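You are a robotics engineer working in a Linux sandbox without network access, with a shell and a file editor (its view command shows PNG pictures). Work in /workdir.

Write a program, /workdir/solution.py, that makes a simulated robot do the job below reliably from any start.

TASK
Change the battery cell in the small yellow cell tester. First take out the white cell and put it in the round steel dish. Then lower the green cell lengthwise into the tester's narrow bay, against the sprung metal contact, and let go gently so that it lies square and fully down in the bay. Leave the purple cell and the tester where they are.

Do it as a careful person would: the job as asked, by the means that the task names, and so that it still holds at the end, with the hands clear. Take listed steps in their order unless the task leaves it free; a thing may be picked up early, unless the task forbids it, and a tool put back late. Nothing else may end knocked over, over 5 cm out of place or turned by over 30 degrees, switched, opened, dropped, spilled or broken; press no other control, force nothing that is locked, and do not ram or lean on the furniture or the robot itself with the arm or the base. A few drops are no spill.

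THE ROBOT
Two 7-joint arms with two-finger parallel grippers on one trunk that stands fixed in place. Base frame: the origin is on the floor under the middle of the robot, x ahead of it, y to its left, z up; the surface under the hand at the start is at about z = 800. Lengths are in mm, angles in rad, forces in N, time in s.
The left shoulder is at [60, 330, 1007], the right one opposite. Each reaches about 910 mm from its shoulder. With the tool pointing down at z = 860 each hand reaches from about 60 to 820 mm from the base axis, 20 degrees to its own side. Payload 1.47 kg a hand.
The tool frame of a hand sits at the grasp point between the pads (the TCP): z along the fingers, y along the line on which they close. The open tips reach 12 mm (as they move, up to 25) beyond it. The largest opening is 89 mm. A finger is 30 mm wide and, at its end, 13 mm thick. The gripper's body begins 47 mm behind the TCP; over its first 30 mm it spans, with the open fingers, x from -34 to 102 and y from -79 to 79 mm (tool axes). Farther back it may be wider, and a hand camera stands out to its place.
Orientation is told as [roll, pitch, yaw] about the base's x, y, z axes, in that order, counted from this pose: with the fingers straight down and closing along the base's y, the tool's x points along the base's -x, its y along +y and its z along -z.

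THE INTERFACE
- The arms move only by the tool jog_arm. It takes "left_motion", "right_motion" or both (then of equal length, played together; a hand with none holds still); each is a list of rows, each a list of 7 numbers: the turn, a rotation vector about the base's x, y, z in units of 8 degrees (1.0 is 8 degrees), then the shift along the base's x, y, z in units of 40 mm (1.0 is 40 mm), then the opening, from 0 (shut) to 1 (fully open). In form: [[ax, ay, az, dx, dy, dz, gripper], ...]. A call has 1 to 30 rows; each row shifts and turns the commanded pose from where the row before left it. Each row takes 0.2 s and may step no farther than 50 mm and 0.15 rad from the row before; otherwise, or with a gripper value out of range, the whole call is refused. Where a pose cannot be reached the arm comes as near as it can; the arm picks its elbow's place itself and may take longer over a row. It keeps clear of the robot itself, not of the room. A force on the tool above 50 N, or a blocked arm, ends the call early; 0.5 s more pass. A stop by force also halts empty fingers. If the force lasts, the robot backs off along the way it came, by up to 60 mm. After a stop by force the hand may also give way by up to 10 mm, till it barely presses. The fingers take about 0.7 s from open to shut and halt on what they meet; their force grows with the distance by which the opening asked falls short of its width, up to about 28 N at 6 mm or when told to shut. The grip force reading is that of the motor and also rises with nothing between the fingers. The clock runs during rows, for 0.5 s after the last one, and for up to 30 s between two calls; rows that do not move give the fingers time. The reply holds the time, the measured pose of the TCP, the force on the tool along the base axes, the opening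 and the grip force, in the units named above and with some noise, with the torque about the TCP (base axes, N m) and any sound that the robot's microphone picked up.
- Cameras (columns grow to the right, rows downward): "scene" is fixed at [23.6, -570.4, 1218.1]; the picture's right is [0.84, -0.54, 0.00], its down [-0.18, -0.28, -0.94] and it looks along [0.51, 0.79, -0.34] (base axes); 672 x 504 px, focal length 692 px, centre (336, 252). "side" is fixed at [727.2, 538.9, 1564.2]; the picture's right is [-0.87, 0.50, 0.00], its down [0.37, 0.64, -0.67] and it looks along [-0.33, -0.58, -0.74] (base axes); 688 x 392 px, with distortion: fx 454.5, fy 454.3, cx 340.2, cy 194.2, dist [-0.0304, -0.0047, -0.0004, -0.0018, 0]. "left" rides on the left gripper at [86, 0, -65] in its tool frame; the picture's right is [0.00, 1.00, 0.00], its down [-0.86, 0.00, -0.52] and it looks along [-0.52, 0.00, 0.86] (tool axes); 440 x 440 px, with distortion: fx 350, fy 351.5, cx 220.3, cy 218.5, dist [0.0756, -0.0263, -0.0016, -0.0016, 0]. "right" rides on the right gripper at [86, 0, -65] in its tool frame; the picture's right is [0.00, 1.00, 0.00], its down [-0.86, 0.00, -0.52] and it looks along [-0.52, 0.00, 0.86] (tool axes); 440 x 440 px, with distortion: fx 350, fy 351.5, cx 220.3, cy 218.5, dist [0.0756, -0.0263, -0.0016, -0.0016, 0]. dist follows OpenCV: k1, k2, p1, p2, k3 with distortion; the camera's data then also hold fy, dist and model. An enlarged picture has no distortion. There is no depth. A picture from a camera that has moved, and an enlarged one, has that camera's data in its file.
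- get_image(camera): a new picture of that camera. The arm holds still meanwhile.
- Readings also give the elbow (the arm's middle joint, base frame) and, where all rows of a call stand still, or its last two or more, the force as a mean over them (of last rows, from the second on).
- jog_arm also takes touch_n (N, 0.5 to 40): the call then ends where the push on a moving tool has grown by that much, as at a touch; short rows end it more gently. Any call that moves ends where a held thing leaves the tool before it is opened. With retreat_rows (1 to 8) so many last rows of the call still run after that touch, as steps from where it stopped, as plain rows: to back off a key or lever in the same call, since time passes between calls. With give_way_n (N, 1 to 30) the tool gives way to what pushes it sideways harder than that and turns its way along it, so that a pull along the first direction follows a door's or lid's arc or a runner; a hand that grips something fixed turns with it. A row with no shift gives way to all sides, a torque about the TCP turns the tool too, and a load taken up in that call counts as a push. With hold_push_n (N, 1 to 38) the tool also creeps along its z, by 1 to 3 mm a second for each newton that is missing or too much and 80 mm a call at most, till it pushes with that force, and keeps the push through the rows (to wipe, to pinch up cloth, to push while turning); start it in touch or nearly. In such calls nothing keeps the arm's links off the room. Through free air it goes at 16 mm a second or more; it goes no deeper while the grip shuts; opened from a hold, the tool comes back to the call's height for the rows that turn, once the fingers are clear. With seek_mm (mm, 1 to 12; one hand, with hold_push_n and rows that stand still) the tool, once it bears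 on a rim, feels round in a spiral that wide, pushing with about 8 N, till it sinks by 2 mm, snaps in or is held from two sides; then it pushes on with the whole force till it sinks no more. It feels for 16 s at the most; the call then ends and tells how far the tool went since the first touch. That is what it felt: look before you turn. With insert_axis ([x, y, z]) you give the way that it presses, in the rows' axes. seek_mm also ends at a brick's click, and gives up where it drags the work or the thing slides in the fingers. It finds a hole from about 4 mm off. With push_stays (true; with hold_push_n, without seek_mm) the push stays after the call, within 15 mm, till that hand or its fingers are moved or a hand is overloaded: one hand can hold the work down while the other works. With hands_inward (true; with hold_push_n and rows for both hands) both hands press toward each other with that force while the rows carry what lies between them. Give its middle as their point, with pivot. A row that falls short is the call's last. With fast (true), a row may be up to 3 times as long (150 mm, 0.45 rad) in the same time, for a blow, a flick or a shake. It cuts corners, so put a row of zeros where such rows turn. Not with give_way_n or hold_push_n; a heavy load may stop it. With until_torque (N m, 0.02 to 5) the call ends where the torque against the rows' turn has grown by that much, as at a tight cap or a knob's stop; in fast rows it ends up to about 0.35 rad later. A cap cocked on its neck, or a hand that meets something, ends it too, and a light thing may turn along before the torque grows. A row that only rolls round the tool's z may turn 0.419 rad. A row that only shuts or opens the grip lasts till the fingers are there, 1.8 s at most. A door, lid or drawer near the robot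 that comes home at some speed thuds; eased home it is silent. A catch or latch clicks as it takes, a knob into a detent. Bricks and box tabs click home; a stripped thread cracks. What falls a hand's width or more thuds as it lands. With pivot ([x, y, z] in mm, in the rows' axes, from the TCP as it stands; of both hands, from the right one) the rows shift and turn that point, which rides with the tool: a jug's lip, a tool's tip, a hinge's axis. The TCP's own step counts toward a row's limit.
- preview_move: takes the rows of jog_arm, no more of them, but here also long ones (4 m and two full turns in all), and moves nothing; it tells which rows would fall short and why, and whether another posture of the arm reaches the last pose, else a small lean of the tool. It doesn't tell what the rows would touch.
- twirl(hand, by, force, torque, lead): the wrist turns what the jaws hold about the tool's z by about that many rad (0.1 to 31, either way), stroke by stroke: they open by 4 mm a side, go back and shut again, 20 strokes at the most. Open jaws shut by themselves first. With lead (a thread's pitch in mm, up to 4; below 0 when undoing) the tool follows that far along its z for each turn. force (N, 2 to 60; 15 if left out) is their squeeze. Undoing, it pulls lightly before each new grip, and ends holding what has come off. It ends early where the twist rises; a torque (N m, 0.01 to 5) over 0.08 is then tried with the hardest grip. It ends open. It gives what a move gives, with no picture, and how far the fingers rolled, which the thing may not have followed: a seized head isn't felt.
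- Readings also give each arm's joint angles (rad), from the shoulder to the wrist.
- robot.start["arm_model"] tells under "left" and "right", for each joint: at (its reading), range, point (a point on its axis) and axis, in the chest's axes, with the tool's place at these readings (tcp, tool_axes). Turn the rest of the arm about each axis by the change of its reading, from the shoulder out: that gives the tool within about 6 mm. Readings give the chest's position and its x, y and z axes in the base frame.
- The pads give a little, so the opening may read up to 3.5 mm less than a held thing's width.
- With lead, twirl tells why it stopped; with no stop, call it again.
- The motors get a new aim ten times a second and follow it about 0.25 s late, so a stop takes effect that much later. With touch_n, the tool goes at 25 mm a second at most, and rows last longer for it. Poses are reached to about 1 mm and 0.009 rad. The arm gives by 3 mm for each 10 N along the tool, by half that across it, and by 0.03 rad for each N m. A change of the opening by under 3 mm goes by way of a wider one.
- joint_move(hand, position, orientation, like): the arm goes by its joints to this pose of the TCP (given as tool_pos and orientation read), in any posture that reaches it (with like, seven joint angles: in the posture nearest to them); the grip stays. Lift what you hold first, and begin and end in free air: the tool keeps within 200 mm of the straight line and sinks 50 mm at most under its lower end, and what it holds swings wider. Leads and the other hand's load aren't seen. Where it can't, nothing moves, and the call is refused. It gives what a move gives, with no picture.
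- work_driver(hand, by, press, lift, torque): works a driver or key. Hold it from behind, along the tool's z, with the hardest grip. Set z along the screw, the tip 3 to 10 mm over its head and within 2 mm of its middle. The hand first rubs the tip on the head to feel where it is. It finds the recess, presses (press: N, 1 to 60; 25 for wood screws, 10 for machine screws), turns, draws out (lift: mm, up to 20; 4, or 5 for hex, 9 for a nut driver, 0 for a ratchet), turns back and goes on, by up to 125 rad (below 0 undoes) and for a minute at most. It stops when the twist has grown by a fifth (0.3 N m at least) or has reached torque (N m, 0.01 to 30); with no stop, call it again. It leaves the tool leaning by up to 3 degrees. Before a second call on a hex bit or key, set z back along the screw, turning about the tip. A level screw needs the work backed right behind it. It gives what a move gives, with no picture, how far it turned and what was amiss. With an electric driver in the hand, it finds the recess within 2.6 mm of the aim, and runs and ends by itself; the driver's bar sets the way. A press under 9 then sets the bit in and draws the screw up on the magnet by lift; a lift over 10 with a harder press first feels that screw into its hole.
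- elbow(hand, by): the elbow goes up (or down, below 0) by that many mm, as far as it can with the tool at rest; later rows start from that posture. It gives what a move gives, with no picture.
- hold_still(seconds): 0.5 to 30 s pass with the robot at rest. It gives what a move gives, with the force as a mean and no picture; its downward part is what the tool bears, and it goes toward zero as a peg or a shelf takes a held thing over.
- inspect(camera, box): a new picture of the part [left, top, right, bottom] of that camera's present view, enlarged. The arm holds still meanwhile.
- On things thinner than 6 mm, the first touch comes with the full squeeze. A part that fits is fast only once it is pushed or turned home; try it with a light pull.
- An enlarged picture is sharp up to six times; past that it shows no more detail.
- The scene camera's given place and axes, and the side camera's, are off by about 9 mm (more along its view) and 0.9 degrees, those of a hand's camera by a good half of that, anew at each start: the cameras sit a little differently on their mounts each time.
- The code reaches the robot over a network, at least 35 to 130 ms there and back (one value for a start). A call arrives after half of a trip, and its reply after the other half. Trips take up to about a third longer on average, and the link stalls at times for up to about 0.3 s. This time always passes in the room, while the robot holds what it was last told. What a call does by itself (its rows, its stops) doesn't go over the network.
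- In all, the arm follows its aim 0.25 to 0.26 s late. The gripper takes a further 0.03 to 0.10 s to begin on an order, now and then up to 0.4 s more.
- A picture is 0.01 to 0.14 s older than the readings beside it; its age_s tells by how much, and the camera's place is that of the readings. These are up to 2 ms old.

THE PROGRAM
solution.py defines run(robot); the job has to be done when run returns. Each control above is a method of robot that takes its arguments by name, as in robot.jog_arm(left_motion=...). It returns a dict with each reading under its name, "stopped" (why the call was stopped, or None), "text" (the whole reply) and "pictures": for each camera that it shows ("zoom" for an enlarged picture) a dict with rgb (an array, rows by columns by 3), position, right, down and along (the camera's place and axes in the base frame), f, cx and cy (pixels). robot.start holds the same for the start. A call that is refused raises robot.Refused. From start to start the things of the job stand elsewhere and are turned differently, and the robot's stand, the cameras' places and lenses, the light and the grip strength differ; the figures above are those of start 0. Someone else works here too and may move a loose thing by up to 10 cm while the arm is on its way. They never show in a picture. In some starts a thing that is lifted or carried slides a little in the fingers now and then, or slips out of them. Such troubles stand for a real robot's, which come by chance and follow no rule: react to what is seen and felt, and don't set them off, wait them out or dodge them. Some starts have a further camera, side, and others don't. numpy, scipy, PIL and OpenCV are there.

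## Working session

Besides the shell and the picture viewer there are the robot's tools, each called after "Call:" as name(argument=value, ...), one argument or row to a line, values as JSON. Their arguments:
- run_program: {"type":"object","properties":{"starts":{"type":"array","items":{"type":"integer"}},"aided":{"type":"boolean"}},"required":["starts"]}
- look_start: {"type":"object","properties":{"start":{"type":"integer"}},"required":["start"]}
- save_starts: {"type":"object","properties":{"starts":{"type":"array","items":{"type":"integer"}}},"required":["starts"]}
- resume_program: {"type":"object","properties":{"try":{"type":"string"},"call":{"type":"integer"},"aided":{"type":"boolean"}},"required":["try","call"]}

Start 0 reads:
time_s: 0.0
left_tool_pos: [405.0, 302.9, 1084.6]
left_orientation: [0.0, 0.0, 0.0]
left_ft_force: [-0.4, 0.5, -0.6]
left_moment: [0.01, 0.04, 0.01]
left_gripper_width: 88.8
left_grasp_force: 0.1
left_joint angles: [0.824, -0.548, -0.55, 2.122, -0.276, 1.503, -2.78]
left_elbow: [0.4, 432.0, 1279.9]
right_tool_pos: [384.7, -73.8, 1132.5]
right_orientation: [0.0, 0.0, 0.0]
right_ft_force: [-0.3, -0.8, 0.1]
right_moment: [0.0, -0.01, 0.02]
right_gripper_width: 89.0
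right_grasp_force: 0.0
right_joint angles: [0.646, -0.195, 0.021, 1.775, 0.003, 1.562, -2.477]
right_elbow: [54.2, -330.4, 1303.6]
chest position: [-0.0, -0.1, 1007.0]
chest axes: [[1.0, -0.0002, 0.0], [0.0002, 1.0, 0.0], [0.0, 0.0, 1.0]]
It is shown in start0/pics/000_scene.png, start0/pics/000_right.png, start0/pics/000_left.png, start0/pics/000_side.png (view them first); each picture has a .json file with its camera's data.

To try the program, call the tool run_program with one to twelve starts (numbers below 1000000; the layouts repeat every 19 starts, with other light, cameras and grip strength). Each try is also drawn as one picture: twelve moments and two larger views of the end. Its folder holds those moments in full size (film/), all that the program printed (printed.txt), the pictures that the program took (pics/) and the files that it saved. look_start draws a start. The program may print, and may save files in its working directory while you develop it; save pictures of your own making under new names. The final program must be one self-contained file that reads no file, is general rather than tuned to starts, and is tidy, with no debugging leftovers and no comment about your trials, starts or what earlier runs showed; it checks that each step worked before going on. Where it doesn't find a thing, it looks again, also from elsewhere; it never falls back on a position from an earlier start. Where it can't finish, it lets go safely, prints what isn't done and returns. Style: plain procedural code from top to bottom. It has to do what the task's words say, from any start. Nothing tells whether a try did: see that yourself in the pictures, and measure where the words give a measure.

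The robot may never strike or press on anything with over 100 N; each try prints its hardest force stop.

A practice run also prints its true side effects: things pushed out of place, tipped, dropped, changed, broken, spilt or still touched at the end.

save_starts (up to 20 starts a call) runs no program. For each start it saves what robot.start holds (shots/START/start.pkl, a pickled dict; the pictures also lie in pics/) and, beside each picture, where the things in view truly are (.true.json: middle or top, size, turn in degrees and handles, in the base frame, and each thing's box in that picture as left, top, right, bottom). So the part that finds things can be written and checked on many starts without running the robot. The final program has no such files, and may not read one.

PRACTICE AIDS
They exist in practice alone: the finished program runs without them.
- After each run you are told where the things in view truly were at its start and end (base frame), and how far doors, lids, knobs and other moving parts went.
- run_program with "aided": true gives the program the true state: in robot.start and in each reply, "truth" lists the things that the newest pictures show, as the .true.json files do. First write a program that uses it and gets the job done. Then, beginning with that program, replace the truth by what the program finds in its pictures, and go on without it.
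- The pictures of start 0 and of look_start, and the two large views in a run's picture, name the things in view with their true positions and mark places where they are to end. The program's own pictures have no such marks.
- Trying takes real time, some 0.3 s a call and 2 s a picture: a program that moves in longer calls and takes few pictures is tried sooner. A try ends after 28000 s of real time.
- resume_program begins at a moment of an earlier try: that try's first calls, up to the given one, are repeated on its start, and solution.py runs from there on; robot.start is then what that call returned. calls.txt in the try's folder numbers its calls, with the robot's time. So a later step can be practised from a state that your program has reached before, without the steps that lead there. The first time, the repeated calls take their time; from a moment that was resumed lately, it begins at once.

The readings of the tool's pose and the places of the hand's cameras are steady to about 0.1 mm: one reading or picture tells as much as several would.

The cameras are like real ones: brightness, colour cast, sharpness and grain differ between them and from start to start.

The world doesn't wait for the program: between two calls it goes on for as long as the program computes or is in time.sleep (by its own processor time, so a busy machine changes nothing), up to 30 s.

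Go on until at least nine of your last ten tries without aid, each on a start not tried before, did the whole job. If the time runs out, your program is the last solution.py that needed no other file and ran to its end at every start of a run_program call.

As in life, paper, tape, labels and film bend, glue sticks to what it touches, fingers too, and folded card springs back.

```bash
cd /workdir; ls -laR . | head -50; cat start0/pics/*.json; nproc; python3 -V; pip list 2>/dev/null
```

```text
.:
total 16
drwxr-xr-x  4 agent agent 4096 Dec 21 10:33 .
drwxr-xr-x 22 root  root  4096 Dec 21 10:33 ..
drwxr-xr-x  2 agent agent 4096 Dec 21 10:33 pics
drwxr-xr-x  3 agent agent 4096 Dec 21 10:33 start0

./pics:
total 8
drwxr-xr-x 2 agent agent 4096 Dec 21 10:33 .
drwxr-xr-x 4 agent agent 4096 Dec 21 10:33 ..

./start0:
total 12
drwxr-xr-x 3 agent agent 4096 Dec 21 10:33 .
drwxr-xr-x 4 agent agent 4096 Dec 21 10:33 ..
drwxr-xr-x 2 agent agent 4096 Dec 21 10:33 pics

./start0/pics:
total 1328
drwxr-xr-x 2 agent agent   4096 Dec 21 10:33 .
drwxr-xr-x 3 agent agent   4096 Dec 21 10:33 ..
-rw-r--r-- 1 agent agent    274 Jan  1  1970 000_left.json
-rw-r--r-- 1 agent agent 232945 Jan  1  1970 000_left.png
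-rw-r--r-- 1 agent agent    275 Jan  1  1970 000_right.json
-rw-r--r-- 1 agent agent 221935 Jan  1  1970 000_right.png
-rw-r--r-- 1 agent agent    195 Jan  1  1970 000_scene.json
-rw-r--r-- 1 agent agent 494584 Jan  1  1970 000_scene.png
-rw-r--r-- 1 agent agent    275 Jan  1  1970 000_side.json
-rw-r--r-- 1 agent agent 378528 Jan  1  1970 000_side.png
{"position": [318.3, 302.3, 1150.1], "right": [-0.0006, 1.0, -0.0007], "down": [0.8555, 0.001, 0.5179], "along": [0.5179, -0.0003, -0.8555], "f": 350.0, "cx": 220.3, "cy": 218.5, "fy": 351.5, "dist": [0.0756, -0.0263, -0.0016, -0.0016, 0], "model": "radial", "age_s": 0.023}{"position": [298.0, -73.3, 1196.6], "right": [-0.0003, 1.0, -0.0007], "down": [0.8553, 0.0006, 0.5182], "along": [0.5182, -0.0004, -0.8553], "f": 350.0, "cx": 220.3, "cy": 218.5, "fy": 351.5, "dist": [0.0756, -0.0263, -0.0016, -0.0016, 0], "model": "radial", "age_s": 0.038}{"position": [23.6, -570.4, 1218.1], "right": [0.8387, -0.5446, 0.0], "down": [-0.1826, -0.2812, -0.9421], "along": [0.513, 0.7902, -0.3352], "f": 692.4, "cx": 336.0, "cy": 252.0, "age_s": 0.031}{"position": [727.2, 538.9, 1564.2], "right": [-0.8679, 0.4967, 0.0], "down": [0.3676, 0.6424, -0.6725], "along": [-0.334, -0.5837, -0.7401], "f": 454.5, "cx": 340.2, "cy": 194.2, "fy": 454.3, "dist": [-0.0304, -0.0047, -0.0004, -0.0018, 0], "model": "radial", "age_s": 0.03}2
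Python 3.13.15
```

View /workdir/start0/pics/000_scene.png

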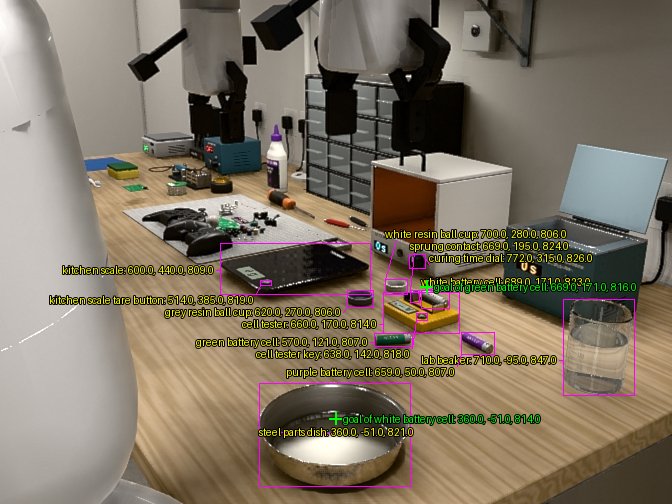

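View /workdir/start0/pics/000_right.png

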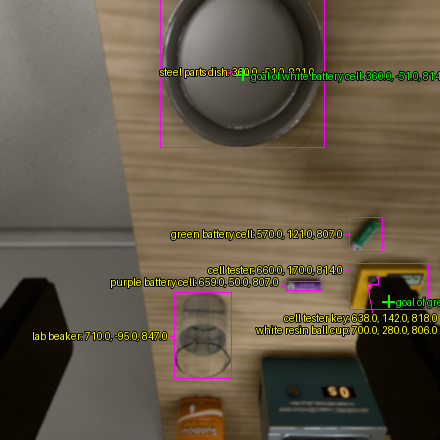

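View /workdir/start0/pics/000_left.png

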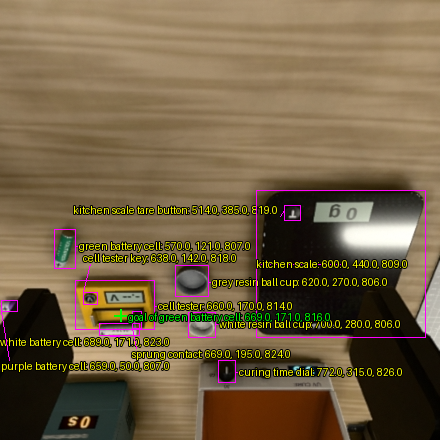

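View /workdir/start0/pics/000_side.png

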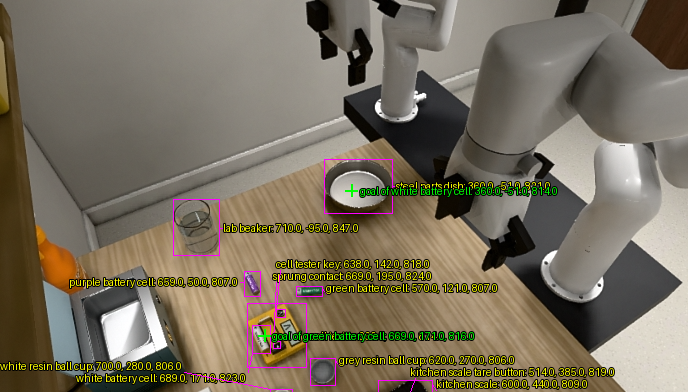

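Call:
save_starts(
  starts=[0,1,2,3,4,5,6,7,8,9,10,11,12,13,14,15,16,17,18],
)

```text
shots/0: start.pkl, pics/000_scene.true.json, pics/000_right.true.json, pics/000_left.true.json, pics/000_side.true.json
shots/1: start.pkl, pics/000_scene.true.json, pics/000_right.true.json, pics/000_left.true.json, pics/000_side.true.json
shots/2: start.pkl, pics/000_scene.true.json, pics/000_right.true.json, pics/000_left.true.json, pics/000_side.true.json
shots/3: start.pkl, pics/000_scene.true.json, pics/000_right.true.json, pics/000_left.true.json, pics/000_side.true.json
shots/4: start.pkl, pics/000_scene.true.json, pics/000_right.true.json, pics/000_left.true.json, pics/000_side.true.json
shots/5: start.pkl, pics/000_scene.true.json, pics/000_right.true.json, pics/000_left.true.json, pics/000_side.true.json
shots/6: start.pkl, pics/000_scene.true.json, pics/000_right.true.json, pics/000_left.true.json, pics/000_side.true.json
shots/7: start.pkl, pics/000_scene.true.json, pics/000_right.true.json, pics/000_left.true.json, pics/000_side.true.json
shots/8: start.pkl, pics/000_scene.true.json, pics/000_right.true.json, pics/000_left.true.json, pics/000_side.true.json
shots/9: start.pkl, pics/000_scene.true.json, pics/000_right.true.json, pics/000_left.true.json, pics/000_side.true.json
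shots/10: start.pkl, pics/000_scene.true.json, pics/000_right.true.json, pics/000_left.true.json, pics/000_side.true.json
shots/11: start.pkl, pics/000_scene.true.json, pics/000_right.true.json, pics/000_left.true.json, pics/000_side.true.json
shots/12: start.pkl, pics/000_scene.true.json, pics/000_right.true.json, pics/000_left.true.json, pics/000_side.true.json
shots/13: start.pkl, pics/000_scene.true.json, pics/000_right.true.json, pics/000_left.true.json, pics/000_side.true.json
shots/14: start.pkl, pics/000_scene.true.json, pics/000_right.true.json, pics/000_left.true.json, pics/000_side.true.json
shots/15: start.pkl, pics/000_scene.true.json, pics/000_right.true.json, pics/000_left.true.json, pics/000_side.true.json
shots/16: start.pkl, pics/000_scene.true.json, pics/000_right.true.json, pics/000_left.true.json, pics/000_side.true.json
shots/17: start.pkl, pics/000_scene.true.json, pics/000_right.true.json, pics/000_left.true.json, pics/000_side.true.json
shots/18: start.pkl, pics/000_scene.true.json, pics/000_right.true.json, pics/000_left.true.json, pics/000_side.true.json
```

```bash
cd /workdir; ls -R shots/0; cat shots/0/pics/000_scene.true.json; echo; python3 -c "
import pickle
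d=pickle.load(open('shots/0/start.pkl','rb'))
for k,v in d.items():
    if k=='pictures':
        for c,p in v.items(): print(c,{a:(b if a!='rgb' else b.shape) for a,b in p.items()})
    else: print(k,repr(v))
"; python3 -c "import cv2,scipy,numpy;print(cv2.__version__,scipy.__version__,numpy.__version__)"; python3 -c "import matplotlib"
```

```text
shots/0:
pics
start.pkl

shots/0/pics:
000_left.json
000_left.png
000_left.true.json
000_right.json
000_right.png
000_right.true.json
000_scene.json
000_scene.png
000_scene.true.json
000_side.json
000_side.png
000_side.true.json
{"time_s": 0.0, "things": [{"name": "white battery cell", "centre": [689.0, 171.0, 823.0], "size": [50.0, 14.0, 14.0], "yaw": -90.0, "tilt": 0, "foot_top_z": [816.0, 830.0], "box": [421, 290, 449, 308]}, {"name": "dish", "top": [360.0, -51.0, 814.0], "size": [94.0, 94.0], "yaw": 128.0}, {"name": "green battery cell", "centre": [570.0, 121.0, 807.0], "size": [50.0, 14.0, 14.0], "yaw": -24.0, "tilt": 0, "foot_top_z": [800.0, 814.0], "box": [374, 333, 412, 346]}, {"name": "tester bay", "top": [669.0, 171.0, 816.0], "size": [53.0, 20.0], "yaw": -90.0}, {"name": "kitchen scale tare button", "centre": [514.0, 385.0, 819.0], "handles": [[514.0, 385.0, 821.0]], "moves": "slides", "axis": [0.0, 0.0, -1.0], "now": -0.0, "shut_open": [0.0, 2.0], "box": [260, 280, 271, 285]}, {"name": "steel parts dish", "centre": [360.0, -51.0, 821.0], "size": [150.0, 146.0, 42.0], "yaw": 128.0, "tilt": 0, "foot_top_z": [800.0, 842.0], "box": [259, 383, 410, 486]}, {"name": "grey resin ball cup", "centre": [620.0, 270.0, 806.0], "size": [42.0, 41.0, 12.0], "yaw": -90.0, "tilt": 0, "foot_top_z": [800.0, 812.0], "box": [347, 290, 373, 307]}, {"name": "kitchen scale", "centre": [600.0, 440.0, 809.0], "size": [170.0, 220.0, 18.0],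 "yaw": -90.0, "tilt": 0, "foot_top_z": [800.0, 818.0], "box": [220, 243, 370, 294]}, {"name": "sprung contact", "centre": [669.0, 195.0, 824.0], "moves": "slides", "axis": [0.0, 1.0, 0.0], "now": -0.0, "shut_open": [0.0, 5.0], "box": [410, 290, 419, 302]}, {"name": "cell tester key", "centre": [638.0, 142.0, 818.0], "handles": [[638.0, 142.0, 819.0]], "moves": "slides", "axis": [0.0, 0.0, -1.0], "now": -0.0, "shut_open": [0.0, 2.0], "box": [416, 313, 427, 320]}, {"name": "cell tester", "centre": [660.0, 170.0, 814.0], "size": [90.0, 75.0, 28.0], "yaw": -90.0, "tilt": 0, "foot_top_z": [800.0, 828.0], "box": [383, 292, 459, 333]}, {"name": "white resin ball cup", "centre": [700.0, 280.0, 806.0], "size": [36.0, 35.0, 12.0], "yaw": -90.0, "tilt": 0, "foot_top_z": [800.0, 812.0], "box": [385, 279, 407, 294]}, {"name": "lab beaker", "centre": [710.0, -95.0, 847.0], "size": [75.0, 71.0, 95.0], "yaw": -90.0, "tilt": 0, "foot_top_z": [800.0, 895.0], "box": [563, 299, 634, 395]}, {"name": "purple battery cell", "centre": [659.0, 50.0, 807.0], "size": [50.0, 14.0, 14.0], "yaw": -90.0, "tilt": 9, "foot_top_z": [799.0, 815.0], "box": [461, 332, 494, 354]}, {"name": "curing time dial", "centre": [772.0, 315.0, 826.0], "handles": [[769.0, 315.0, 826.0]], "moves": "turns", "axis": [1.0, 0.0, 0.0], "pivot": [780.0, 315.0, 826.0], "now": 0.0, "shut_open": [0.0, 180.0], "box": [409, 254, 425, 268]}]}
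stopped None
text 'time_s: 0.0\nleft_tool_pos: [405.0, 302.9, 1084.6]\nleft_orientation: [0.0, 0.0, 0.0]\nleft_ft_force: [-0.4, 0.5, -0.6]\nleft_moment: [0.01, 0.04, 0.01]\nleft_gripper_width: 88.8\nleft_grasp_force: 0.1\nleft_joint angles: [0.824, -0.548, -0.55, 2.122, -0.276, 1.503, -2.78]\nleft_elbow: [0.4, 432.0, 1279.9]\nright_tool_pos: [384.7, -73.8, 1132.5]\nright_orientation: [0.0, 0.0, 0.0]\nright_ft_force: [-0.3, -0.8, 0.1]\nright_moment: [0.0, -0.01, 0.02]\nright_gripper_width: 89.0\nright_grasp_force: 0.0\nright_joint angles: [0.646, -0.195, 0.021, 1.775, 0.003, 1.562, -2.477]\nright_elbow: [54.2, -330.4, 1303.6]\nchest position: [-0.0, -0.1, 1007.0]\nchest axes: [[1.0, -0.0002, 0.0], [0.0002, 1.0, 0.0], [0.0, 0.0, 1.0]]'
time_s 0.0
left_tool_pos [405.0, 302.9, 1084.6]
left_orientation [0.0, 0.0, 0.0]
left_ft_force [-0.4, 0.5, -0.6]
left_moment [0.01, 0.04, 0.01]
left_gripper_width 88.8
left_grasp_force 0.1
left_joint angles [0.824, -0.548, -0.55, 2.122, -0.276, 1.503, -2.78]
left_elbow [0.4, 432.0, 1279.9]
right_tool_pos [384.7, -73.8, 1132.5]
right_orientation [0.0, 0.0, 0.0]
right_ft_force [-0.3, -0.8, 0.1]
right_moment [0.0, -0.01, 0.02]
right_gripper_width 89.0
right_grasp_force 0.0
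right_joint angles [0.646, -0.195, 0.021, 1.775, 0.003, 1.562, -2.477]
right_elbow [54.2, -330.4, 1303.6]
chest position [-0.0, -0.1, 1007.0]
chest axes [[1.0, -0.0002, 0.0], [0.0002, 1.0, 0.0], [0.0, 0.0, 1.0]]
scene {'position': array([  23.6, -570.4, 1218.1]), 'right': array([ 0.8387, -0.5446,  0.    ]), 'down': array([-0.1826, -0.2812, -0.9421]), 'along': array([ 0.513 ,  0.7902, -0.3352]), 'f': 692.4, 'cx': 336.0, 'cy': 252.0, 'age_s': 0.031, 'rgb': (504, 672, 3)}
right {'position': array([ 298. ,  -73.3, 1196.6]), 'right': array([-3.e-04,  1.e+00, -7.e-04]), 'down': array([8.553e-01, 6.000e-04, 5.182e-01]), 'along': array([ 5.182e-01, -4.000e-04, -8.553e-01]), 'f': 350.0, 'cx': 220.3, 'cy': 218.5, 'fy': 351.5, 'dist': array([ 0.0756, -0.0263, -0.0016, -0.0016,  0.    ]), 'model': 'radial', 'age_s': 0.038, 'rgb': (440, 440, 3)}
left {'position': array([ 318.3,  302.3, 1150.1]), 'right': array([-6.e-04,  1.e+00, -7.e-04]), 'down': array([0.8555, 0.001 , 0.5179]), 'along': array([ 5.179e-01, -3.000e-04, -8.555e-01]), 'f': 350.0, 'cx': 220.3, 'cy': 218.5, 'fy': 351.5, 'dist': array([ 0.0756, -0.0263, -0.0016, -0.0016,  0.    ]), 'model': 'radial', 'age_s': 0.023, 'rgb': (440, 440, 3)}
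side {'position': array([ 727.2,  538.9, 1564.2]), 'right': array([-0.8679,  0.4967,  0.    ]), 'down': array([ 0.3676,  0.6424, -0.6725]), 'along': array([-0.334 , -0.5837, -0.7401]), 'f': 454.5, 'cx': 340.2, 'cy': 194.2, 'fy': 454.3, 'dist': array([-0.0304, -0.0047, -0.0004, -0.0018,  0.    ]), 'model': 'radial', 'age_s': 0.03, 'rgb': (392, 688, 3)}
arm_model {'left': {'at': [0.82345, -0.54821, -0.54943, 2.12232, -0.27611, 1.50238, -2.78048], 'range': [[-3.05433, 3.05433], [-2.02458, 2.05949], [-3.05433, 3.05433], [-0.05236, 3.15905], [-3.05433, 3.05433], [-1.65806, 3.10669], [-3.05433, 3.05433]], 'point': [[60.0, 330.0, 0.0], [60.0, 330.0, 0.0], [-43.8, 442.0, 250.1], [2.3, 432.6, 273.4], [334.2, 329.8, 324.3], [334.2, 329.8, 324.3], [405.2, 302.9, 227.3]], 'axis': [[0.0, 0.0, -1.0], [0.7335, 0.6797, 0.0], [0.3543, -0.3823, -0.8534], [0.3226, 0.9066, -0.2722], [-0.9332, 0.3527, 0.0686], [0.3535, 0.9354, -0.0002], [0.0003, 0.0001, 1.0]], 'slides': [False, False, False, False, False, False, False], 'tcp': [405.2, 302.9, 77.5], 'tool_axes': [[-1.0, 0.0003, 0.0003], [0.0003, 1.0, -0.0001], [-0.0003, -0.0001, -1.0]]}, 'right': {'at': [0.6449, -0.19565, 0.02042, 1.775, 0.00384, 1.56224, -2.47645], 'range': [[-3.05433, 3.05433], [-2.02458, 2.05949], [-3.05433, 3.05433], [-0.05236, 3.15905], [-3.05433, 3.05433], [-1.65806, 3.10669], [-3.05433, 3.05433]], 'point': [[60.0, -330.0, 0.0], [60.0, -330.0, 0.0], [14.5, -364.2, 287.4], [55.0, -332.4, 297.6], [324.8, -120.5, 372.2], [324.8, -120.5, 372.2], [384.6, -73.6, 275.2]], 'axis': [[0.0, 0.0, 1.0], [-0.6012, 0.7991, 0.0], [-0.1554, -0.1169, 0.9809], [-0.617, 0.7869, -0.004], [0.7869, 0.617, -0.0085], [-0.617, 0.787, 0.0], [0.0001, 0.0, -1.0]], 'slides': [False, False, False, False, False, False, False], 'tcp': [384.7, -73.6, 125.4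], 'tool_axes': [[-1.0, 0.0003, -0.0001], [0.0003, 1.0, 0.0], [0.0001, 0.0, -1.0]]}}
4.12.0 1.16.1 2.3.5Traceback (most recent call last):
  File "<string>", line 1, in <module>
    import matplotlib
ModuleNotFoundError: No module named 'matplotlib'
```

```bash
cd /workdir; cat > tr.py <<'E'
import json,glob,pickle,sys
for s in range(19):
    th={}
    for f in glob.glob(f'shots/{s}/pics/*.true.json'):
        for t in json.load(open(f))['things']: th[t['name']]=t
    d=pickle.load(open(f'shots/{s}/start.pkl','rb'))
    print('==',s,list(d['pictures']),d['left_tool_pos'],d['right_tool_pos'],d['left_orientation'],d['right_orientation'],d['chest position'])
    for n,t in sorted(th.items()):
        if 'button' in n or 'dial' in n: continue
        print('   ',n,t.get('centre',t.get('top')),t.get('size'),t.get('yaw'),t.get('tilt',''),t.get('axis',''),t.get('now',''))
E
python3 tr.py
```

```text
== 0 ['scene', 'right', 'left', 'side'] [405.0, 302.9, 1084.6] [384.7, -73.8, 1132.5] [0.0, 0.0, 0.0] [0.0, 0.0, 0.0] [-0.0, -0.1, 1007.0]
    cell tester [660.0, 170.0, 814.0] [90.0, 75.0, 28.0] -90.0 0  
    cell tester key [638.0, 142.0, 818.0] None None  [0.0, 0.0, -1.0] -0.0
    dish [360.0, -51.0, 814.0] [94.0, 94.0] 128.0   
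    green battery cell [570.0, 121.0, 807.0] [50.0, 14.0, 14.0] -24.0 0  
    grey resin ball cup [620.0, 270.0, 806.0] [42.0, 41.0, 12.0] -90.0 0  
    kitchen scale [600.0, 440.0, 809.0] [170.0, 220.0, 18.0] -90.0 0  
    lab beaker [710.0, -95.0, 847.0] [75.0, 71.0, 95.0] -90.0 0  
    purple battery cell [659.0, 50.0, 807.0] [50.0, 14.0, 14.0] -90.0 9  
    sprung contact [669.0, 195.0, 824.0] None None  [0.0, 1.0, 0.0] -0.0
    steel parts dish [360.0, -51.0, 821.0] [150.0, 146.0, 42.0] 128.0 0  
    tester bay [669.0, 171.0, 816.0] [53.0, 20.0] -90.0   
    white battery cell [689.0, 171.0, 823.0] [50.0, 14.0, 14.0] -90.0 0  
    white resin ball cup [700.0, 280.0, 806.0] [36.0, 35.0, 12.0] -90.0 0  
== 1 ['scene', 'right', 'left', 'side'] [357.2, 294.5, 1138.0] [385.9, -66.6, 1085.0] [0.0, 0.0, 0.0] [0.0, 0.0, 0.0] [0.1, -0.0, 1007.0]
    dish [507.0, -52.0, 814.0] [94.0, 94.0] -111.0   
    green battery cell [627.0, 165.0, 807.0] [50.0, 14.0, 14.0] 17.0 0  
    lab beaker [760.0, -45.0, 847.0] [75.0, 71.0, 95.0] -90.0 0  
    steel parts dish [507.0, -52.0, 821.0] [150.0, 146.0, 42.0] -111.0 0  
    tester bay [719.0, 221.0, 816.0] [53.0, 20.0] -90.0   
    white battery cell [739.0, 221.0, 823.0] [50.0, 14.0, 14.0] -90.0 0  
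== 2 ['scene', 'right', 'left', 'side'] [363.8, 286.3, 1100.8] [391.6, -13.2, 1131.6] [0.0, 0.0, 0.0] [0.0, 0.0, 0.0] [-0.1, -0.0, 1007.0]
    cell tester key [688.0, 192.0, 818.0] None None  [0.0, 0.0, -1.0] -0.0
    dish [408.0, 56.0, 814.0] [94.0, 94.0] -56.0   
    green battery cell [627.0, 162.0, 807.0] [50.0, 14.0, 14.0] 16.0 0  
    grey resin ball cup [670.0, 320.0, 806.0] [42.0, 41.0, 12.0] -90.0 0  
    steel parts dish [408.0, 56.0, 821.0] [150.0, 146.0, 42.0] -56.0 0  
    tester bay [719.0, 221.0, 816.0] [53.0, 20.0] -90.0   
    white battery cell [739.0, 221.0, 823.0] [50.0, 14.0, 14.0] -90.0 0  
== 3 ['scene', 'right', 'left', 'side'] [409.3, 215.9, 1051.4] [381.9, -86.5, 1105.7] [0.0, 0.0, 0.0] [0.0, 0.0, 0.0] [0.1, -0.0, 1007.1]
    cell tester [660.0, 170.0, 814.0] [90.0, 75.0, 28.0] -90.0 0  
    cell tester key [638.0, 142.0, 818.0] None None  [0.0, 0.0, -1.0] -0.0
    dish [482.0, -91.0, 814.0] [94.0, 94.0] -160.0   
    green battery cell [478.0, 102.0, 807.0] [50.0, 14.0, 14.0] -37.0 0  
    grey resin ball cup [620.0, 270.0, 806.0] [42.0, 41.0, 12.0] -90.0 0  
    kitchen scale [600.0, 440.0, 809.0] [170.0, 220.0, 18.0] -90.0 0  
    lab beaker [710.0, -95.0, 847.0] [75.0, 71.0, 95.0] -90.0 0  
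    purple battery cell [659.0, 50.0, 807.0] [50.0, 14.0, 14.0] -90.0 9  
    sprung contact [669.0, 195.0, 824.0] None None  [0.0, 1.0, 0.0] -0.0
    steel parts dish [482.0, -91.0, 821.0] [150.0, 146.0, 42.0] -160.0 0  
    tester bay [669.0, 171.0, 816.0] [53.0, 20.0] -90.0   
    white battery cell [689.0, 171.0, 823.0] [50.0, 14.0, 14.0] -90.0 0  
    white resin ball cup [700.0, 280.0, 806.0] [36.0, 35.0, 12.0] -90.0 0  
== 4 ['scene', 'right', 'left', 'side'] [340.3, 193.5, 1118.6] [374.6, -114.8, 1092.6] [0.0, 0.0, 0.0] [0.0, 0.0, 0.0] [-0.0, 0.1, 1007.0]
    cell tester [660.0, 170.0, 814.0] [90.0, 75.0, 28.0] -90.0 0  
    cell tester key [638.0, 142.0, 818.0] None None  [0.0, 0.0, -1.0] -0.0
    dish [455.0, -116.0, 814.0] [94.0, 94.0] -100.0   
    green battery cell [565.0, 81.0, 807.0] [50.0, 14.0, 14.0] 142.0 0  
    grey resin ball cup [620.0, 270.0, 806.0] [42.0, 41.0, 12.0] -90.0 0  
    lab beaker [710.0, -95.0, 847.0] [75.0, 71.0, 95.0] -90.0 0  
    purple battery cell [659.0, 50.0, 807.0] [50.0, 14.0, 14.0] -90.0 9  
    sprung contact [669.0, 195.0, 824.0] None None  [0.0, 1.0, 0.0] -0.0
    steel parts dish [455.0, -116.0, 821.0] [150.0, 146.0, 42.0] -100.0 0  
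    tester bay [669.0, 171.0, 816.0] [53.0, 20.0] -90.0   
    white battery cell [689.0, 171.0, 823.0] [50.0, 14.0, 14.0] -90.0 0  
== 5 ['scene', 'right', 'left', 'side'] [387.2, 252.9, 1080.1] [381.8, -86.8, 1146.1] [0.0, -0.002, 0.0] [0.0, 0.0, 0.0] [-0.0, 0.2, 1006.9]
    cell tester [660.0, 170.0, 814.0] [90.0, 75.0, 28.0] -90.0 0  
    cell tester key [638.0, 142.0, 818.0] None None  [0.0, 0.0, -1.0] -0.0
    dish [338.0, -69.0, 814.0] [94.0, 94.0] 84.0   
    green battery cell [552.0, 133.0, 807.0] [50.0, 14.0, 14.0] -72.0 0  
    grey resin ball cup [620.0, 270.0, 806.0] [42.0, 41.0, 12.0] -90.0 0  
    kitchen scale [600.0, 440.0, 809.0] [170.0, 220.0, 18.0] -90.0 0  
    lab beaker [710.0, -95.0, 847.0] [75.0, 71.0, 95.0] -90.0 0  
    purple battery cell [659.0, 50.0, 807.0] [50.0, 14.0, 14.0] -90.0 9  
    sprung contact [669.0, 195.0, 824.0] None None  [0.0, 1.0, 0.0] -0.0
    steel parts dish [338.0, -69.0, 821.0] [150.0, 146.0, 42.0] 84.0 0  
    tester bay [669.0, 172.0, 816.0] [53.0, 20.0] -90.0   
    white battery cell [689.0, 172.0, 823.0] [50.0, 14.0, 14.0] -90.0 0  
    white resin ball cup [700.0, 280.0, 806.0] [36.0, 35.0, 12.0] -90.0 0  
== 6 ['scene', 'right', 'left', 'side'] [420.5, 334.3, 1118.5] [483.0, -83.4, 1082.2] [0.0, 0.0, 0.0] [0.0, 0.0, 0.0] [0.0, -0.0, 1007.0]
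    cell tester [710.0, 220.0, 814.0] [90.0, 75.0, 28.0] -90.0 0  
    cell tester key [688.0, 192.0, 818.0] None None  [0.0, 0.0, -1.0] -0.0
    dish [528.0, -62.0, 814.0] [94.0, 94.0] -26.0   
    green battery cell [629.0, 185.0, 807.0] [50.0, 14.0, 14.0] -170.0 0  
    grey resin ball cup [670.0, 320.0, 806.0] [42.0, 41.0, 12.0] -90.0 0  
    kitchen scale [650.0, 490.0, 809.0] [170.0, 220.0, 18.0] -90.0 0  
    lab beaker [760.0, -45.0, 847.0] [75.0, 71.0, 95.0] -90.0 0  
    purple battery cell [709.0, 100.0, 807.0] [50.0, 14.0, 14.0] -90.0 9  
    sprung contact [719.0, 245.0, 824.0] None None  [0.0, 1.0, 0.0] -0.0
    steel parts dish [528.0, -62.0, 821.0] [150.0, 146.0, 42.0] -26.0 0  
    tester bay [719.0, 221.0, 816.0] [53.0, 20.0] -90.0   
    white battery cell [739.0, 221.0, 823.0] [50.0, 14.0, 14.0] -90.0 0  
== 7 ['scene', 'right', 'left', 'side'] [396.1, 239.7, 1093.3] [372.1, -121.7, 1075.2] [0.0, -0.001, 0.0] [0.0, 0.0, 0.0] [0.3, -0.0, 1007.1]
    cell tester [660.0, 170.0, 814.0] [90.0, 75.0, 28.0] -90.0 0  
    cell tester key [638.0, 142.0, 818.0] None None  [0.0, 0.0, -1.0] -0.0
    dish [499.0, -102.0, 814.0] [94.0, 94.0] -44.0   
    green battery cell [569.0, 109.0, 807.0] [50.0, 14.0, 14.0] -31.0 0  
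    grey resin ball cup [620.0, 270.0, 806.0] [42.0, 41.0, 12.0] -90.0 0  
    kitchen scale [600.0, 440.0, 809.0] [170.0, 220.0, 18.0] -90.0 0  
    lab beaker [710.0, -95.0, 847.0] [75.0, 71.0, 95.0] -90.0 0  
    purple battery cell [659.0, 50.0, 807.0] [50.0, 14.0, 14.0] -90.0 9  
    sprung contact [669.0, 195.0, 824.0] None None  [0.0, 1.0, 0.0] -0.0
    steel parts dish [499.0, -102.0, 821.0] [150.0, 146.0, 42.0] -44.0 0  
    tester bay [669.0, 171.0, 816.0] [53.0, 20.0] -90.0   
    white battery cell [689.0, 171.0, 823.0] [50.0, 14.0, 14.0] -90.0 0  
    white resin ball cup [700.0, 280.0, 806.0] [36.0, 35.0, 12.0] -90.0 0  
== 8 ['scene', 'right', 'left', 'side'] [327.3, 214.9, 1125.7] [388.9, -46.1, 1084.8] [0.0, 0.0, 0.0] [0.0, 0.0, 0.0] [0.1, 0.2, 1006.9]
    cell tester [660.0, 170.0, 814.0] [90.0, 75.0, 28.0] -90.0 0  
    cell tester key [638.0, 142.0, 818.0] None None  [0.0, 0.0, -1.0] -0.0
    dish [379.0, 20.0, 814.0] [94.0, 94.0] -21.0   
    green battery cell [555.0, 79.0, 807.0] [50.0, 14.0, 14.0] 8.0 0  
    grey resin ball cup [620.0, 270.0, 806.0] [42.0, 41.0, 12.0] -90.0 0  
    lab beaker [710.0, -95.0, 847.0] [75.0, 71.0, 95.0] -90.0 0  
    purple battery cell [659.0, 50.0, 807.0] [50.0, 14.0, 14.0] -90.0 9  
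    steel parts dish [379.0, 20.0, 821.0] [150.0, 146.0, 42.0] -21.0 0  
    tester bay [669.0, 171.0, 816.0] [53.0, 20.0] -90.0   
    white battery cell [689.0, 171.0, 823.0] [50.0, 14.0, 14.0] -90.0 0  
== 9 ['scene', 'right', 'left', 'side'] [469.8, 306.1, 1040.9] [378.2, -101.1, 1084.7] [0.0, 0.0, 0.0] [0.0, 0.0, 0.0] [-0.0, -0.2, 1007.0]
    cell tester [660.0, 120.0, 814.0] [90.0, 75.0, 28.0] -90.0 0  
    cell tester key [638.0, 92.0, 818.0] None None  [0.0, 0.0, -1.0] -0.0
    curing box lid [863.0, 320.0, 975.0] None None  [0.0, 1.0, 0.0] -0.0
    curing box start key [778.0, 320.0, 825.0] None None  [1.0, 0.0, 0.0] -0.0
    dish [439.0, -63.0, 814.0] [94.0, 94.0] -162.0   
    gamepad back shell [525.0, 637.0, 821.0] [155.0, 103.0, 36.0] -90.0 0  
    green battery cell [581.0, 37.0, 807.0] [50.0, 14.0, 14.0] 152.0 0  
    grey resin ball cup [620.0, 220.0, 806.0] [42.0, 41.0, 12.0] -90.0 0  
    kitchen scale [600.0, 390.0, 809.0] [170.0, 220.0, 18.0] -90.0 0  
    sprung contact [669.0, 145.0, 824.0] None None  [0.0, 1.0, 0.0] -0.0
    steel parts dish [439.0, -63.0, 821.0] [150.0, 146.0, 42.0] -162.0 0  
    tester bay [669.0, 121.0, 816.0] [53.0, 20.0] -90.0   
    white battery cell [689.0, 121.0, 823.0] [50.0, 14.0, 14.0] -90.0 0  
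    white resin ball cup [700.0, 230.0, 806.0] [36.0, 35.0, 12.0] -90.0 0  
== 10 ['scene', 'right', 'left', 'side'] [408.0, 218.8, 1054.7] [459.3, -56.8, 1045.3] [0.0, 0.0, 0.0] [0.0, 0.0, 0.0] [-0.0, 0.0, 1007.2]
    cell tester [710.0, 170.0, 814.0] [90.0, 75.0, 28.0] -90.0 0  
    cell tester key [688.0, 142.0, 818.0] None None  [0.0, 0.0, -1.0] -0.0
    dish [560.0, -14.0, 814.0] [94.0, 94.0] -173.0   
    green battery cell [605.0, 137.0, 807.0] [50.0, 14.0, 14.0] 170.0 0  
    grey resin ball cup [670.0, 270.0, 806.0] [42.0, 41.0, 12.0] -90.0 0  
    kitchen scale [650.0, 440.0, 809.0] [170.0, 220.0, 18.0] -90.0 0  
    lab beaker [760.0, -95.0, 847.0] [75.0, 71.0, 95.0] -90.0 0  
    purple battery cell [709.0, 50.0, 807.0] [50.0, 14.0, 14.0] -90.0 9  
    sprung contact [719.0, 195.0, 824.0] None None  [0.0, 1.0, 0.0] -0.0
    steel parts dish [560.0, -14.0, 821.0] [150.0, 146.0, 42.0] -173.0 0  
    tester bay [719.0, 172.0, 816.0] [53.0, 20.0] -90.0   
    white battery cell [739.0, 172.0, 823.0] [50.0, 14.0, 14.0] -90.0 0  
    white resin ball cup [750.0, 280.0, 806.0] [36.0, 35.0, 12.0] -90.0 0  
== 11 ['scene', 'right', 'left', 'side'] [417.5, 200.0, 1053.5] [368.1, -133.3, 1134.6] [0.001, 0.0, 0.0] [0.0, 0.0, 0.0] [-0.1, -0.0, 1006.9]
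    cell tester [660.0, 120.0, 814.0] [90.0, 75.0, 28.0] -90.0 0  
    cell tester key [638.0, 92.0, 818.0] None None  [0.0, 0.0, -1.0] -0.0
    curing box start key [778.0, 320.0, 825.0] None None  [1.0, 0.0, 0.0] -0.0
    dish [314.0, -83.0, 814.0] [94.0, 94.0] 145.0   
    green battery cell [477.0, 71.0, 807.0] [50.0, 14.0, 14.0] -166.0 0  
    grey resin ball cup [620.0, 220.0, 806.0] [42.0, 41.0, 12.0] -90.0 0  
    kitchen scale [600.0, 390.0, 809.0] [170.0, 220.0, 18.0] -90.0 0  
    purple battery cell [659.0, 0.0, 807.0] [50.0, 14.0, 14.0] -90.0 9  
    sprung contact [669.0, 145.0, 824.0] None None  [0.0, 1.0, 0.0] -0.0
    steel parts dish [314.0, -83.0, 821.0] [150.0, 146.0, 42.0] 145.0 0  
    tester bay [669.0, 121.0, 816.0] [53.0, 20.0] -90.0   
    white battery cell [689.0, 121.0, 823.0] [50.0, 14.0, 14.0] -90.0 0  
    white resin ball cup [700.0, 230.0, 806.0] [36.0, 35.0, 12.0] -90.0 0  
== 12 ['scene', 'right', 'left', 'side'] [411.0, 213.0, 1049.7] [373.7, -117.1, 1138.8] [0.0, 0.0, 0.0] [0.0, 0.0, 0.0] [0.0, 0.0, 1006.9]
    cell tester [660.0, 170.0, 814.0] [90.0, 75.0, 28.0] -90.0 0  
    cell tester key [638.0, 142.0, 818.0] None None  [0.0, 0.0, -1.0] -0.0
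    dish [353.0, -103.0, 814.0] [94.0, 94.0] 70.0   
    green battery cell [552.0, 81.0, 807.0] [50.0, 14.0, 14.0] -8.0 0  
    grey resin ball cup [620.0, 270.0, 806.0] [42.0, 41.0, 12.0] -90.0 0  
    kitchen scale [600.0, 440.0, 809.0] [170.0, 220.0, 18.0] -90.0 0  
    lab beaker [710.0, -95.0, 847.0] [75.0, 71.0, 95.0] -90.0 0  
    purple battery cell [659.0, 50.0, 807.0] [50.0, 14.0, 14.0] -90.0 9  
    sprung contact [669.0, 195.0, 824.0] None None  [0.0, 1.0, 0.0] -0.0
    steel parts dish [353.0, -103.0, 821.0] [150.0, 146.0, 42.0] 70.0 0  
    tester bay [669.0, 171.0, 816.0] [53.0, 20.0] -90.0   
    white battery cell [689.0, 171.0, 823.0] [50.0, 14.0, 14.0] -90.0 0  
    white resin ball cup [700.0, 280.0, 806.0] [36.0, 35.0, 12.0] -90.0 0  
== 13 ['scene', 'right', 'left', 'side'] [351.6, 300.8, 1108.4] [382.3, -84.9, 1076.2] [0.0, 0.0, 0.0] [0.0, 0.0, 0.0] [0.1, -0.0, 1006.7]
    dish [558.0, -56.0, 814.0] [94.0, 94.0] 114.0   
    green battery cell [543.0, 142.0, 807.0] [50.0, 14.0, 14.0] 87.0 0  
    grey resin ball cup [670.0, 320.0, 806.0] [42.0, 41.0, 12.0] -90.0 0  
    lab beaker [760.0, -45.0, 847.0] [75.0, 71.0, 95.0] -90.0 0  
    steel parts dish [558.0, -56.0, 821.0] [150.0, 146.0, 42.0] 114.0 0  
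    tester bay [719.0, 222.0, 816.0] [53.0, 20.0] -90.0   
    white battery cell [739.0, 222.0, 823.0] [50.0, 14.0, 14.0] -90.0 0  
== 14 ['scene', 'right', 'left', 'side'] [342.1, 190.4, 1107.2] [378.4, -101.1, 1142.9] [0.0, 0.0, 0.0] [-0.002, -0.002, -0.002] [0.1, -0.1, 1007.0]
    cell tester [660.0, 170.0, 814.0] [90.0, 75.0, 28.0] -90.0 0  
    cell tester key [638.0, 142.0, 818.0] None None  [0.0, 0.0, -1.0] -0.0
    dish [496.0, -34.0, 814.0] [94.0, 94.0] -89.0   
    green battery cell [470.0, 82.0, 807.0] [50.0, 14.0, 14.0] 163.0 0  
    grey resin ball cup [620.0, 270.0, 806.0] [42.0, 41.0, 12.0] -90.0 0  
    lab beaker [710.0, -95.0, 847.0] [75.0, 71.0, 95.0] -90.0 0  
    sprung contact [669.0, 195.0, 824.0] None None  [0.0, 1.0, 0.0] -0.0
    steel parts dish [496.0, -34.0, 821.0] [150.0, 146.0, 42.0] -89.0 0  
    tester bay [669.0, 171.0, 816.0] [53.0, 20.0] -90.0   
    white battery cell [689.0, 171.0, 823.0] [50.0, 14.0, 14.0] -90.0 0  
== 15 ['scene', 'right', 'left', 'side'] [333.8, 204.4, 1117.6] [382.8, -81.9, 1074.5] [0.0, 0.0, 0.0] [0.0, 0.0, 0.0] [0.1, 0.0, 1007.0]
    cell tester [660.0, 120.0, 814.0] [90.0, 75.0, 28.0] -90.0 0  
    cell tester key [638.0, 92.0, 818.0] None None  [0.0, 0.0, -1.0] -0.0
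    dish [470.0, -84.0, 814.0] [94.0, 94.0] 173.0   
    green battery cell [547.0, 51.0, 807.0] [50.0, 14.0, 14.0] 29.0 0  
    grey resin ball cup [620.0, 220.0, 806.0] [42.0, 41.0, 12.0] -90.0 0  
    kitchen scale [600.0, 390.0, 809.0] [170.0, 220.0, 18.0] -90.0 0  
    lab beaker [710.0, -145.0, 847.0] [75.0, 71.0, 95.0] -90.0 0  
    purple battery cell [659.0, 0.0, 807.0] [50.0, 14.0, 14.0] -90.0 9  
    sprung contact [669.0, 145.0, 824.0] None None  [0.0, 1.0, 0.0] -0.0
    steel parts dish [470.0, -84.0, 821.0] [150.0, 146.0, 42.0] 173.0 0  
    tester bay [669.0, 121.0, 816.0] [53.0, 20.0] -90.0   
    white battery cell [689.0, 121.0, 823.0] [50.0, 14.0, 14.0] -90.0 0  
== 16 ['scene', 'right', 'left', 'side'] [338.9, 196.1, 1125.1] [375.4, -111.1, 1069.5] [0.0, 0.0, 0.0] [0.0, 0.0, 0.0] [-0.1, 0.1, 1006.9]
    cell tester key [688.0, 92.0, 818.0] None None  [0.0, 0.0, -1.0] -0.0
    dish [523.0, -141.0, 814.0] [94.0, 94.0] 6.0   
    green battery cell [561.0, 105.0, 807.0] [50.0, 14.0, 14.0] -47.0 0  
    lab beaker [760.0, -145.0, 847.0] [75.0, 71.0, 95.0] -90.0 0  
    purple battery cell [709.0, 0.0, 807.0] [50.0, 14.0, 14.0] -90.0 9  
    steel parts dish [523.0, -141.0, 821.0] [150.0, 146.0, 42.0] 6.0 0  
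    tester bay [719.0, 121.0, 816.0] [53.0, 20.0] -90.0   
    white battery cell [739.0, 121.0, 823.0] [50.0, 14.0, 14.0] -90.0 0  
== 17 ['scene', 'right', 'left', 'side'] [390.6, 248.2, 1063.1] [386.1, -65.8, 1128.1] [0.0, 0.0, 0.0] [0.0, 0.0, 0.0] [0.0, 0.0, 1007.1]
    cell tester [660.0, 170.0, 814.0] [90.0, 75.0, 28.0] -90.0 0  
    cell tester key [638.0, 142.0, 818.0] None None  [0.0, 0.0, -1.0] -0.0
    dish [493.0, -61.0, 814.0] [94.0, 94.0] -17.0   
    green battery cell [473.0, 68.0, 807.0] [50.0, 14.0, 14.0] 32.0 0  
    grey resin ball cup [620.0, 270.0, 806.0] [42.0, 41.0, 12.0] -90.0 0  
    kitchen scale [600.0, 440.0, 809.0] [170.0, 220.0, 18.0] -90.0 0  
    lab beaker [710.0, -95.0, 847.0] [75.0, 71.0, 95.0] -90.0 0  
    purple battery cell [659.0, 50.0, 807.0] [50.0, 14.0, 14.0] -90.0 9  
    sprung contact [669.0, 195.0, 824.0] None None  [0.0, 1.0, 0.0] -0.0
    steel parts dish [493.0, -61.0, 821.0] [150.0, 146.0, 42.0] -17.0 0  
    tester bay [669.0, 171.0, 816.0] [53.0, 20.0] -90.0   
    white battery cell [689.0, 171.0, 823.0] [50.0, 14.0, 14.0] -90.0 0  
    white resin ball cup [700.0, 280.0, 806.0] [36.0, 35.0, 12.0] -90.0 0  
== 18 ['scene', 'right', 'left', 'side'] [323.0, 221.5, 1148.0] [388.4, -50.0, 1094.8] [0.0, 0.0, 0.0] [0.0, 0.0, 0.0] [0.0, -0.1, 1006.9]
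    dish [377.0, 60.0, 814.0] [94.0, 94.0] -14.0   
    green battery cell [642.0, 116.0, 807.0] [50.0, 14.0, 14.0] -24.0 0  
    steel parts dish [377.0, 60.0, 821.0] [150.0, 146.0, 42.0] -14.0 0  
    tester bay [719.0, 221.0, 816.0] [53.0, 20.0] -90.0   
    white battery cell [739.0, 221.0, 823.0] [50.0, 14.0, 14.0] -90.0 0  
```

```bash
cd /workdir; cat > mont.py <<'E'
import pickle,numpy as np,cv2
for cam in ['scene','side','left','right']:
    ims=[]
    for s in range(19):
        d=pickle.load(open(f'shots/{s}/start.pkl','rb'))
        im=d['pictures'][cam]['rgb'][...,::-1].copy()
        cv2.putText(im,str(s),(5,25),0,0.8,(0,0,255),2)
        ims.append(im)
    ims.append(ims[0]*0)
    m=np.vstack([np.hstack(ims[i*5:i*5+5]) for i in range(4)])
    k=2000/m.shape[1]
    cv2.imwrite(f'pics/m_{cam}.png',cv2.resize(m,None,fx=min(k,1),fy=min(k,1),interpolation=cv2.INTER_AREA))
d=pickle.load(open(f'shots/0/start.pkl','rb'))
a=d['pictures']['left']['rgb'][250:360,50:180,::-1]
b=d['pictures']['scene']['rgb'][260:370,360:490,::-1]
c=d['pictures']['side']['rgb'][270:380,220:350,::-1]
cv2.imwrite('pics/z.png',cv2.resize(np.hstack([a,b,c]),None,fx=5,fy=5,interpolation=cv2.INTER_CUBIC))
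E
python3 mont.py
```

```text
(no output)
```

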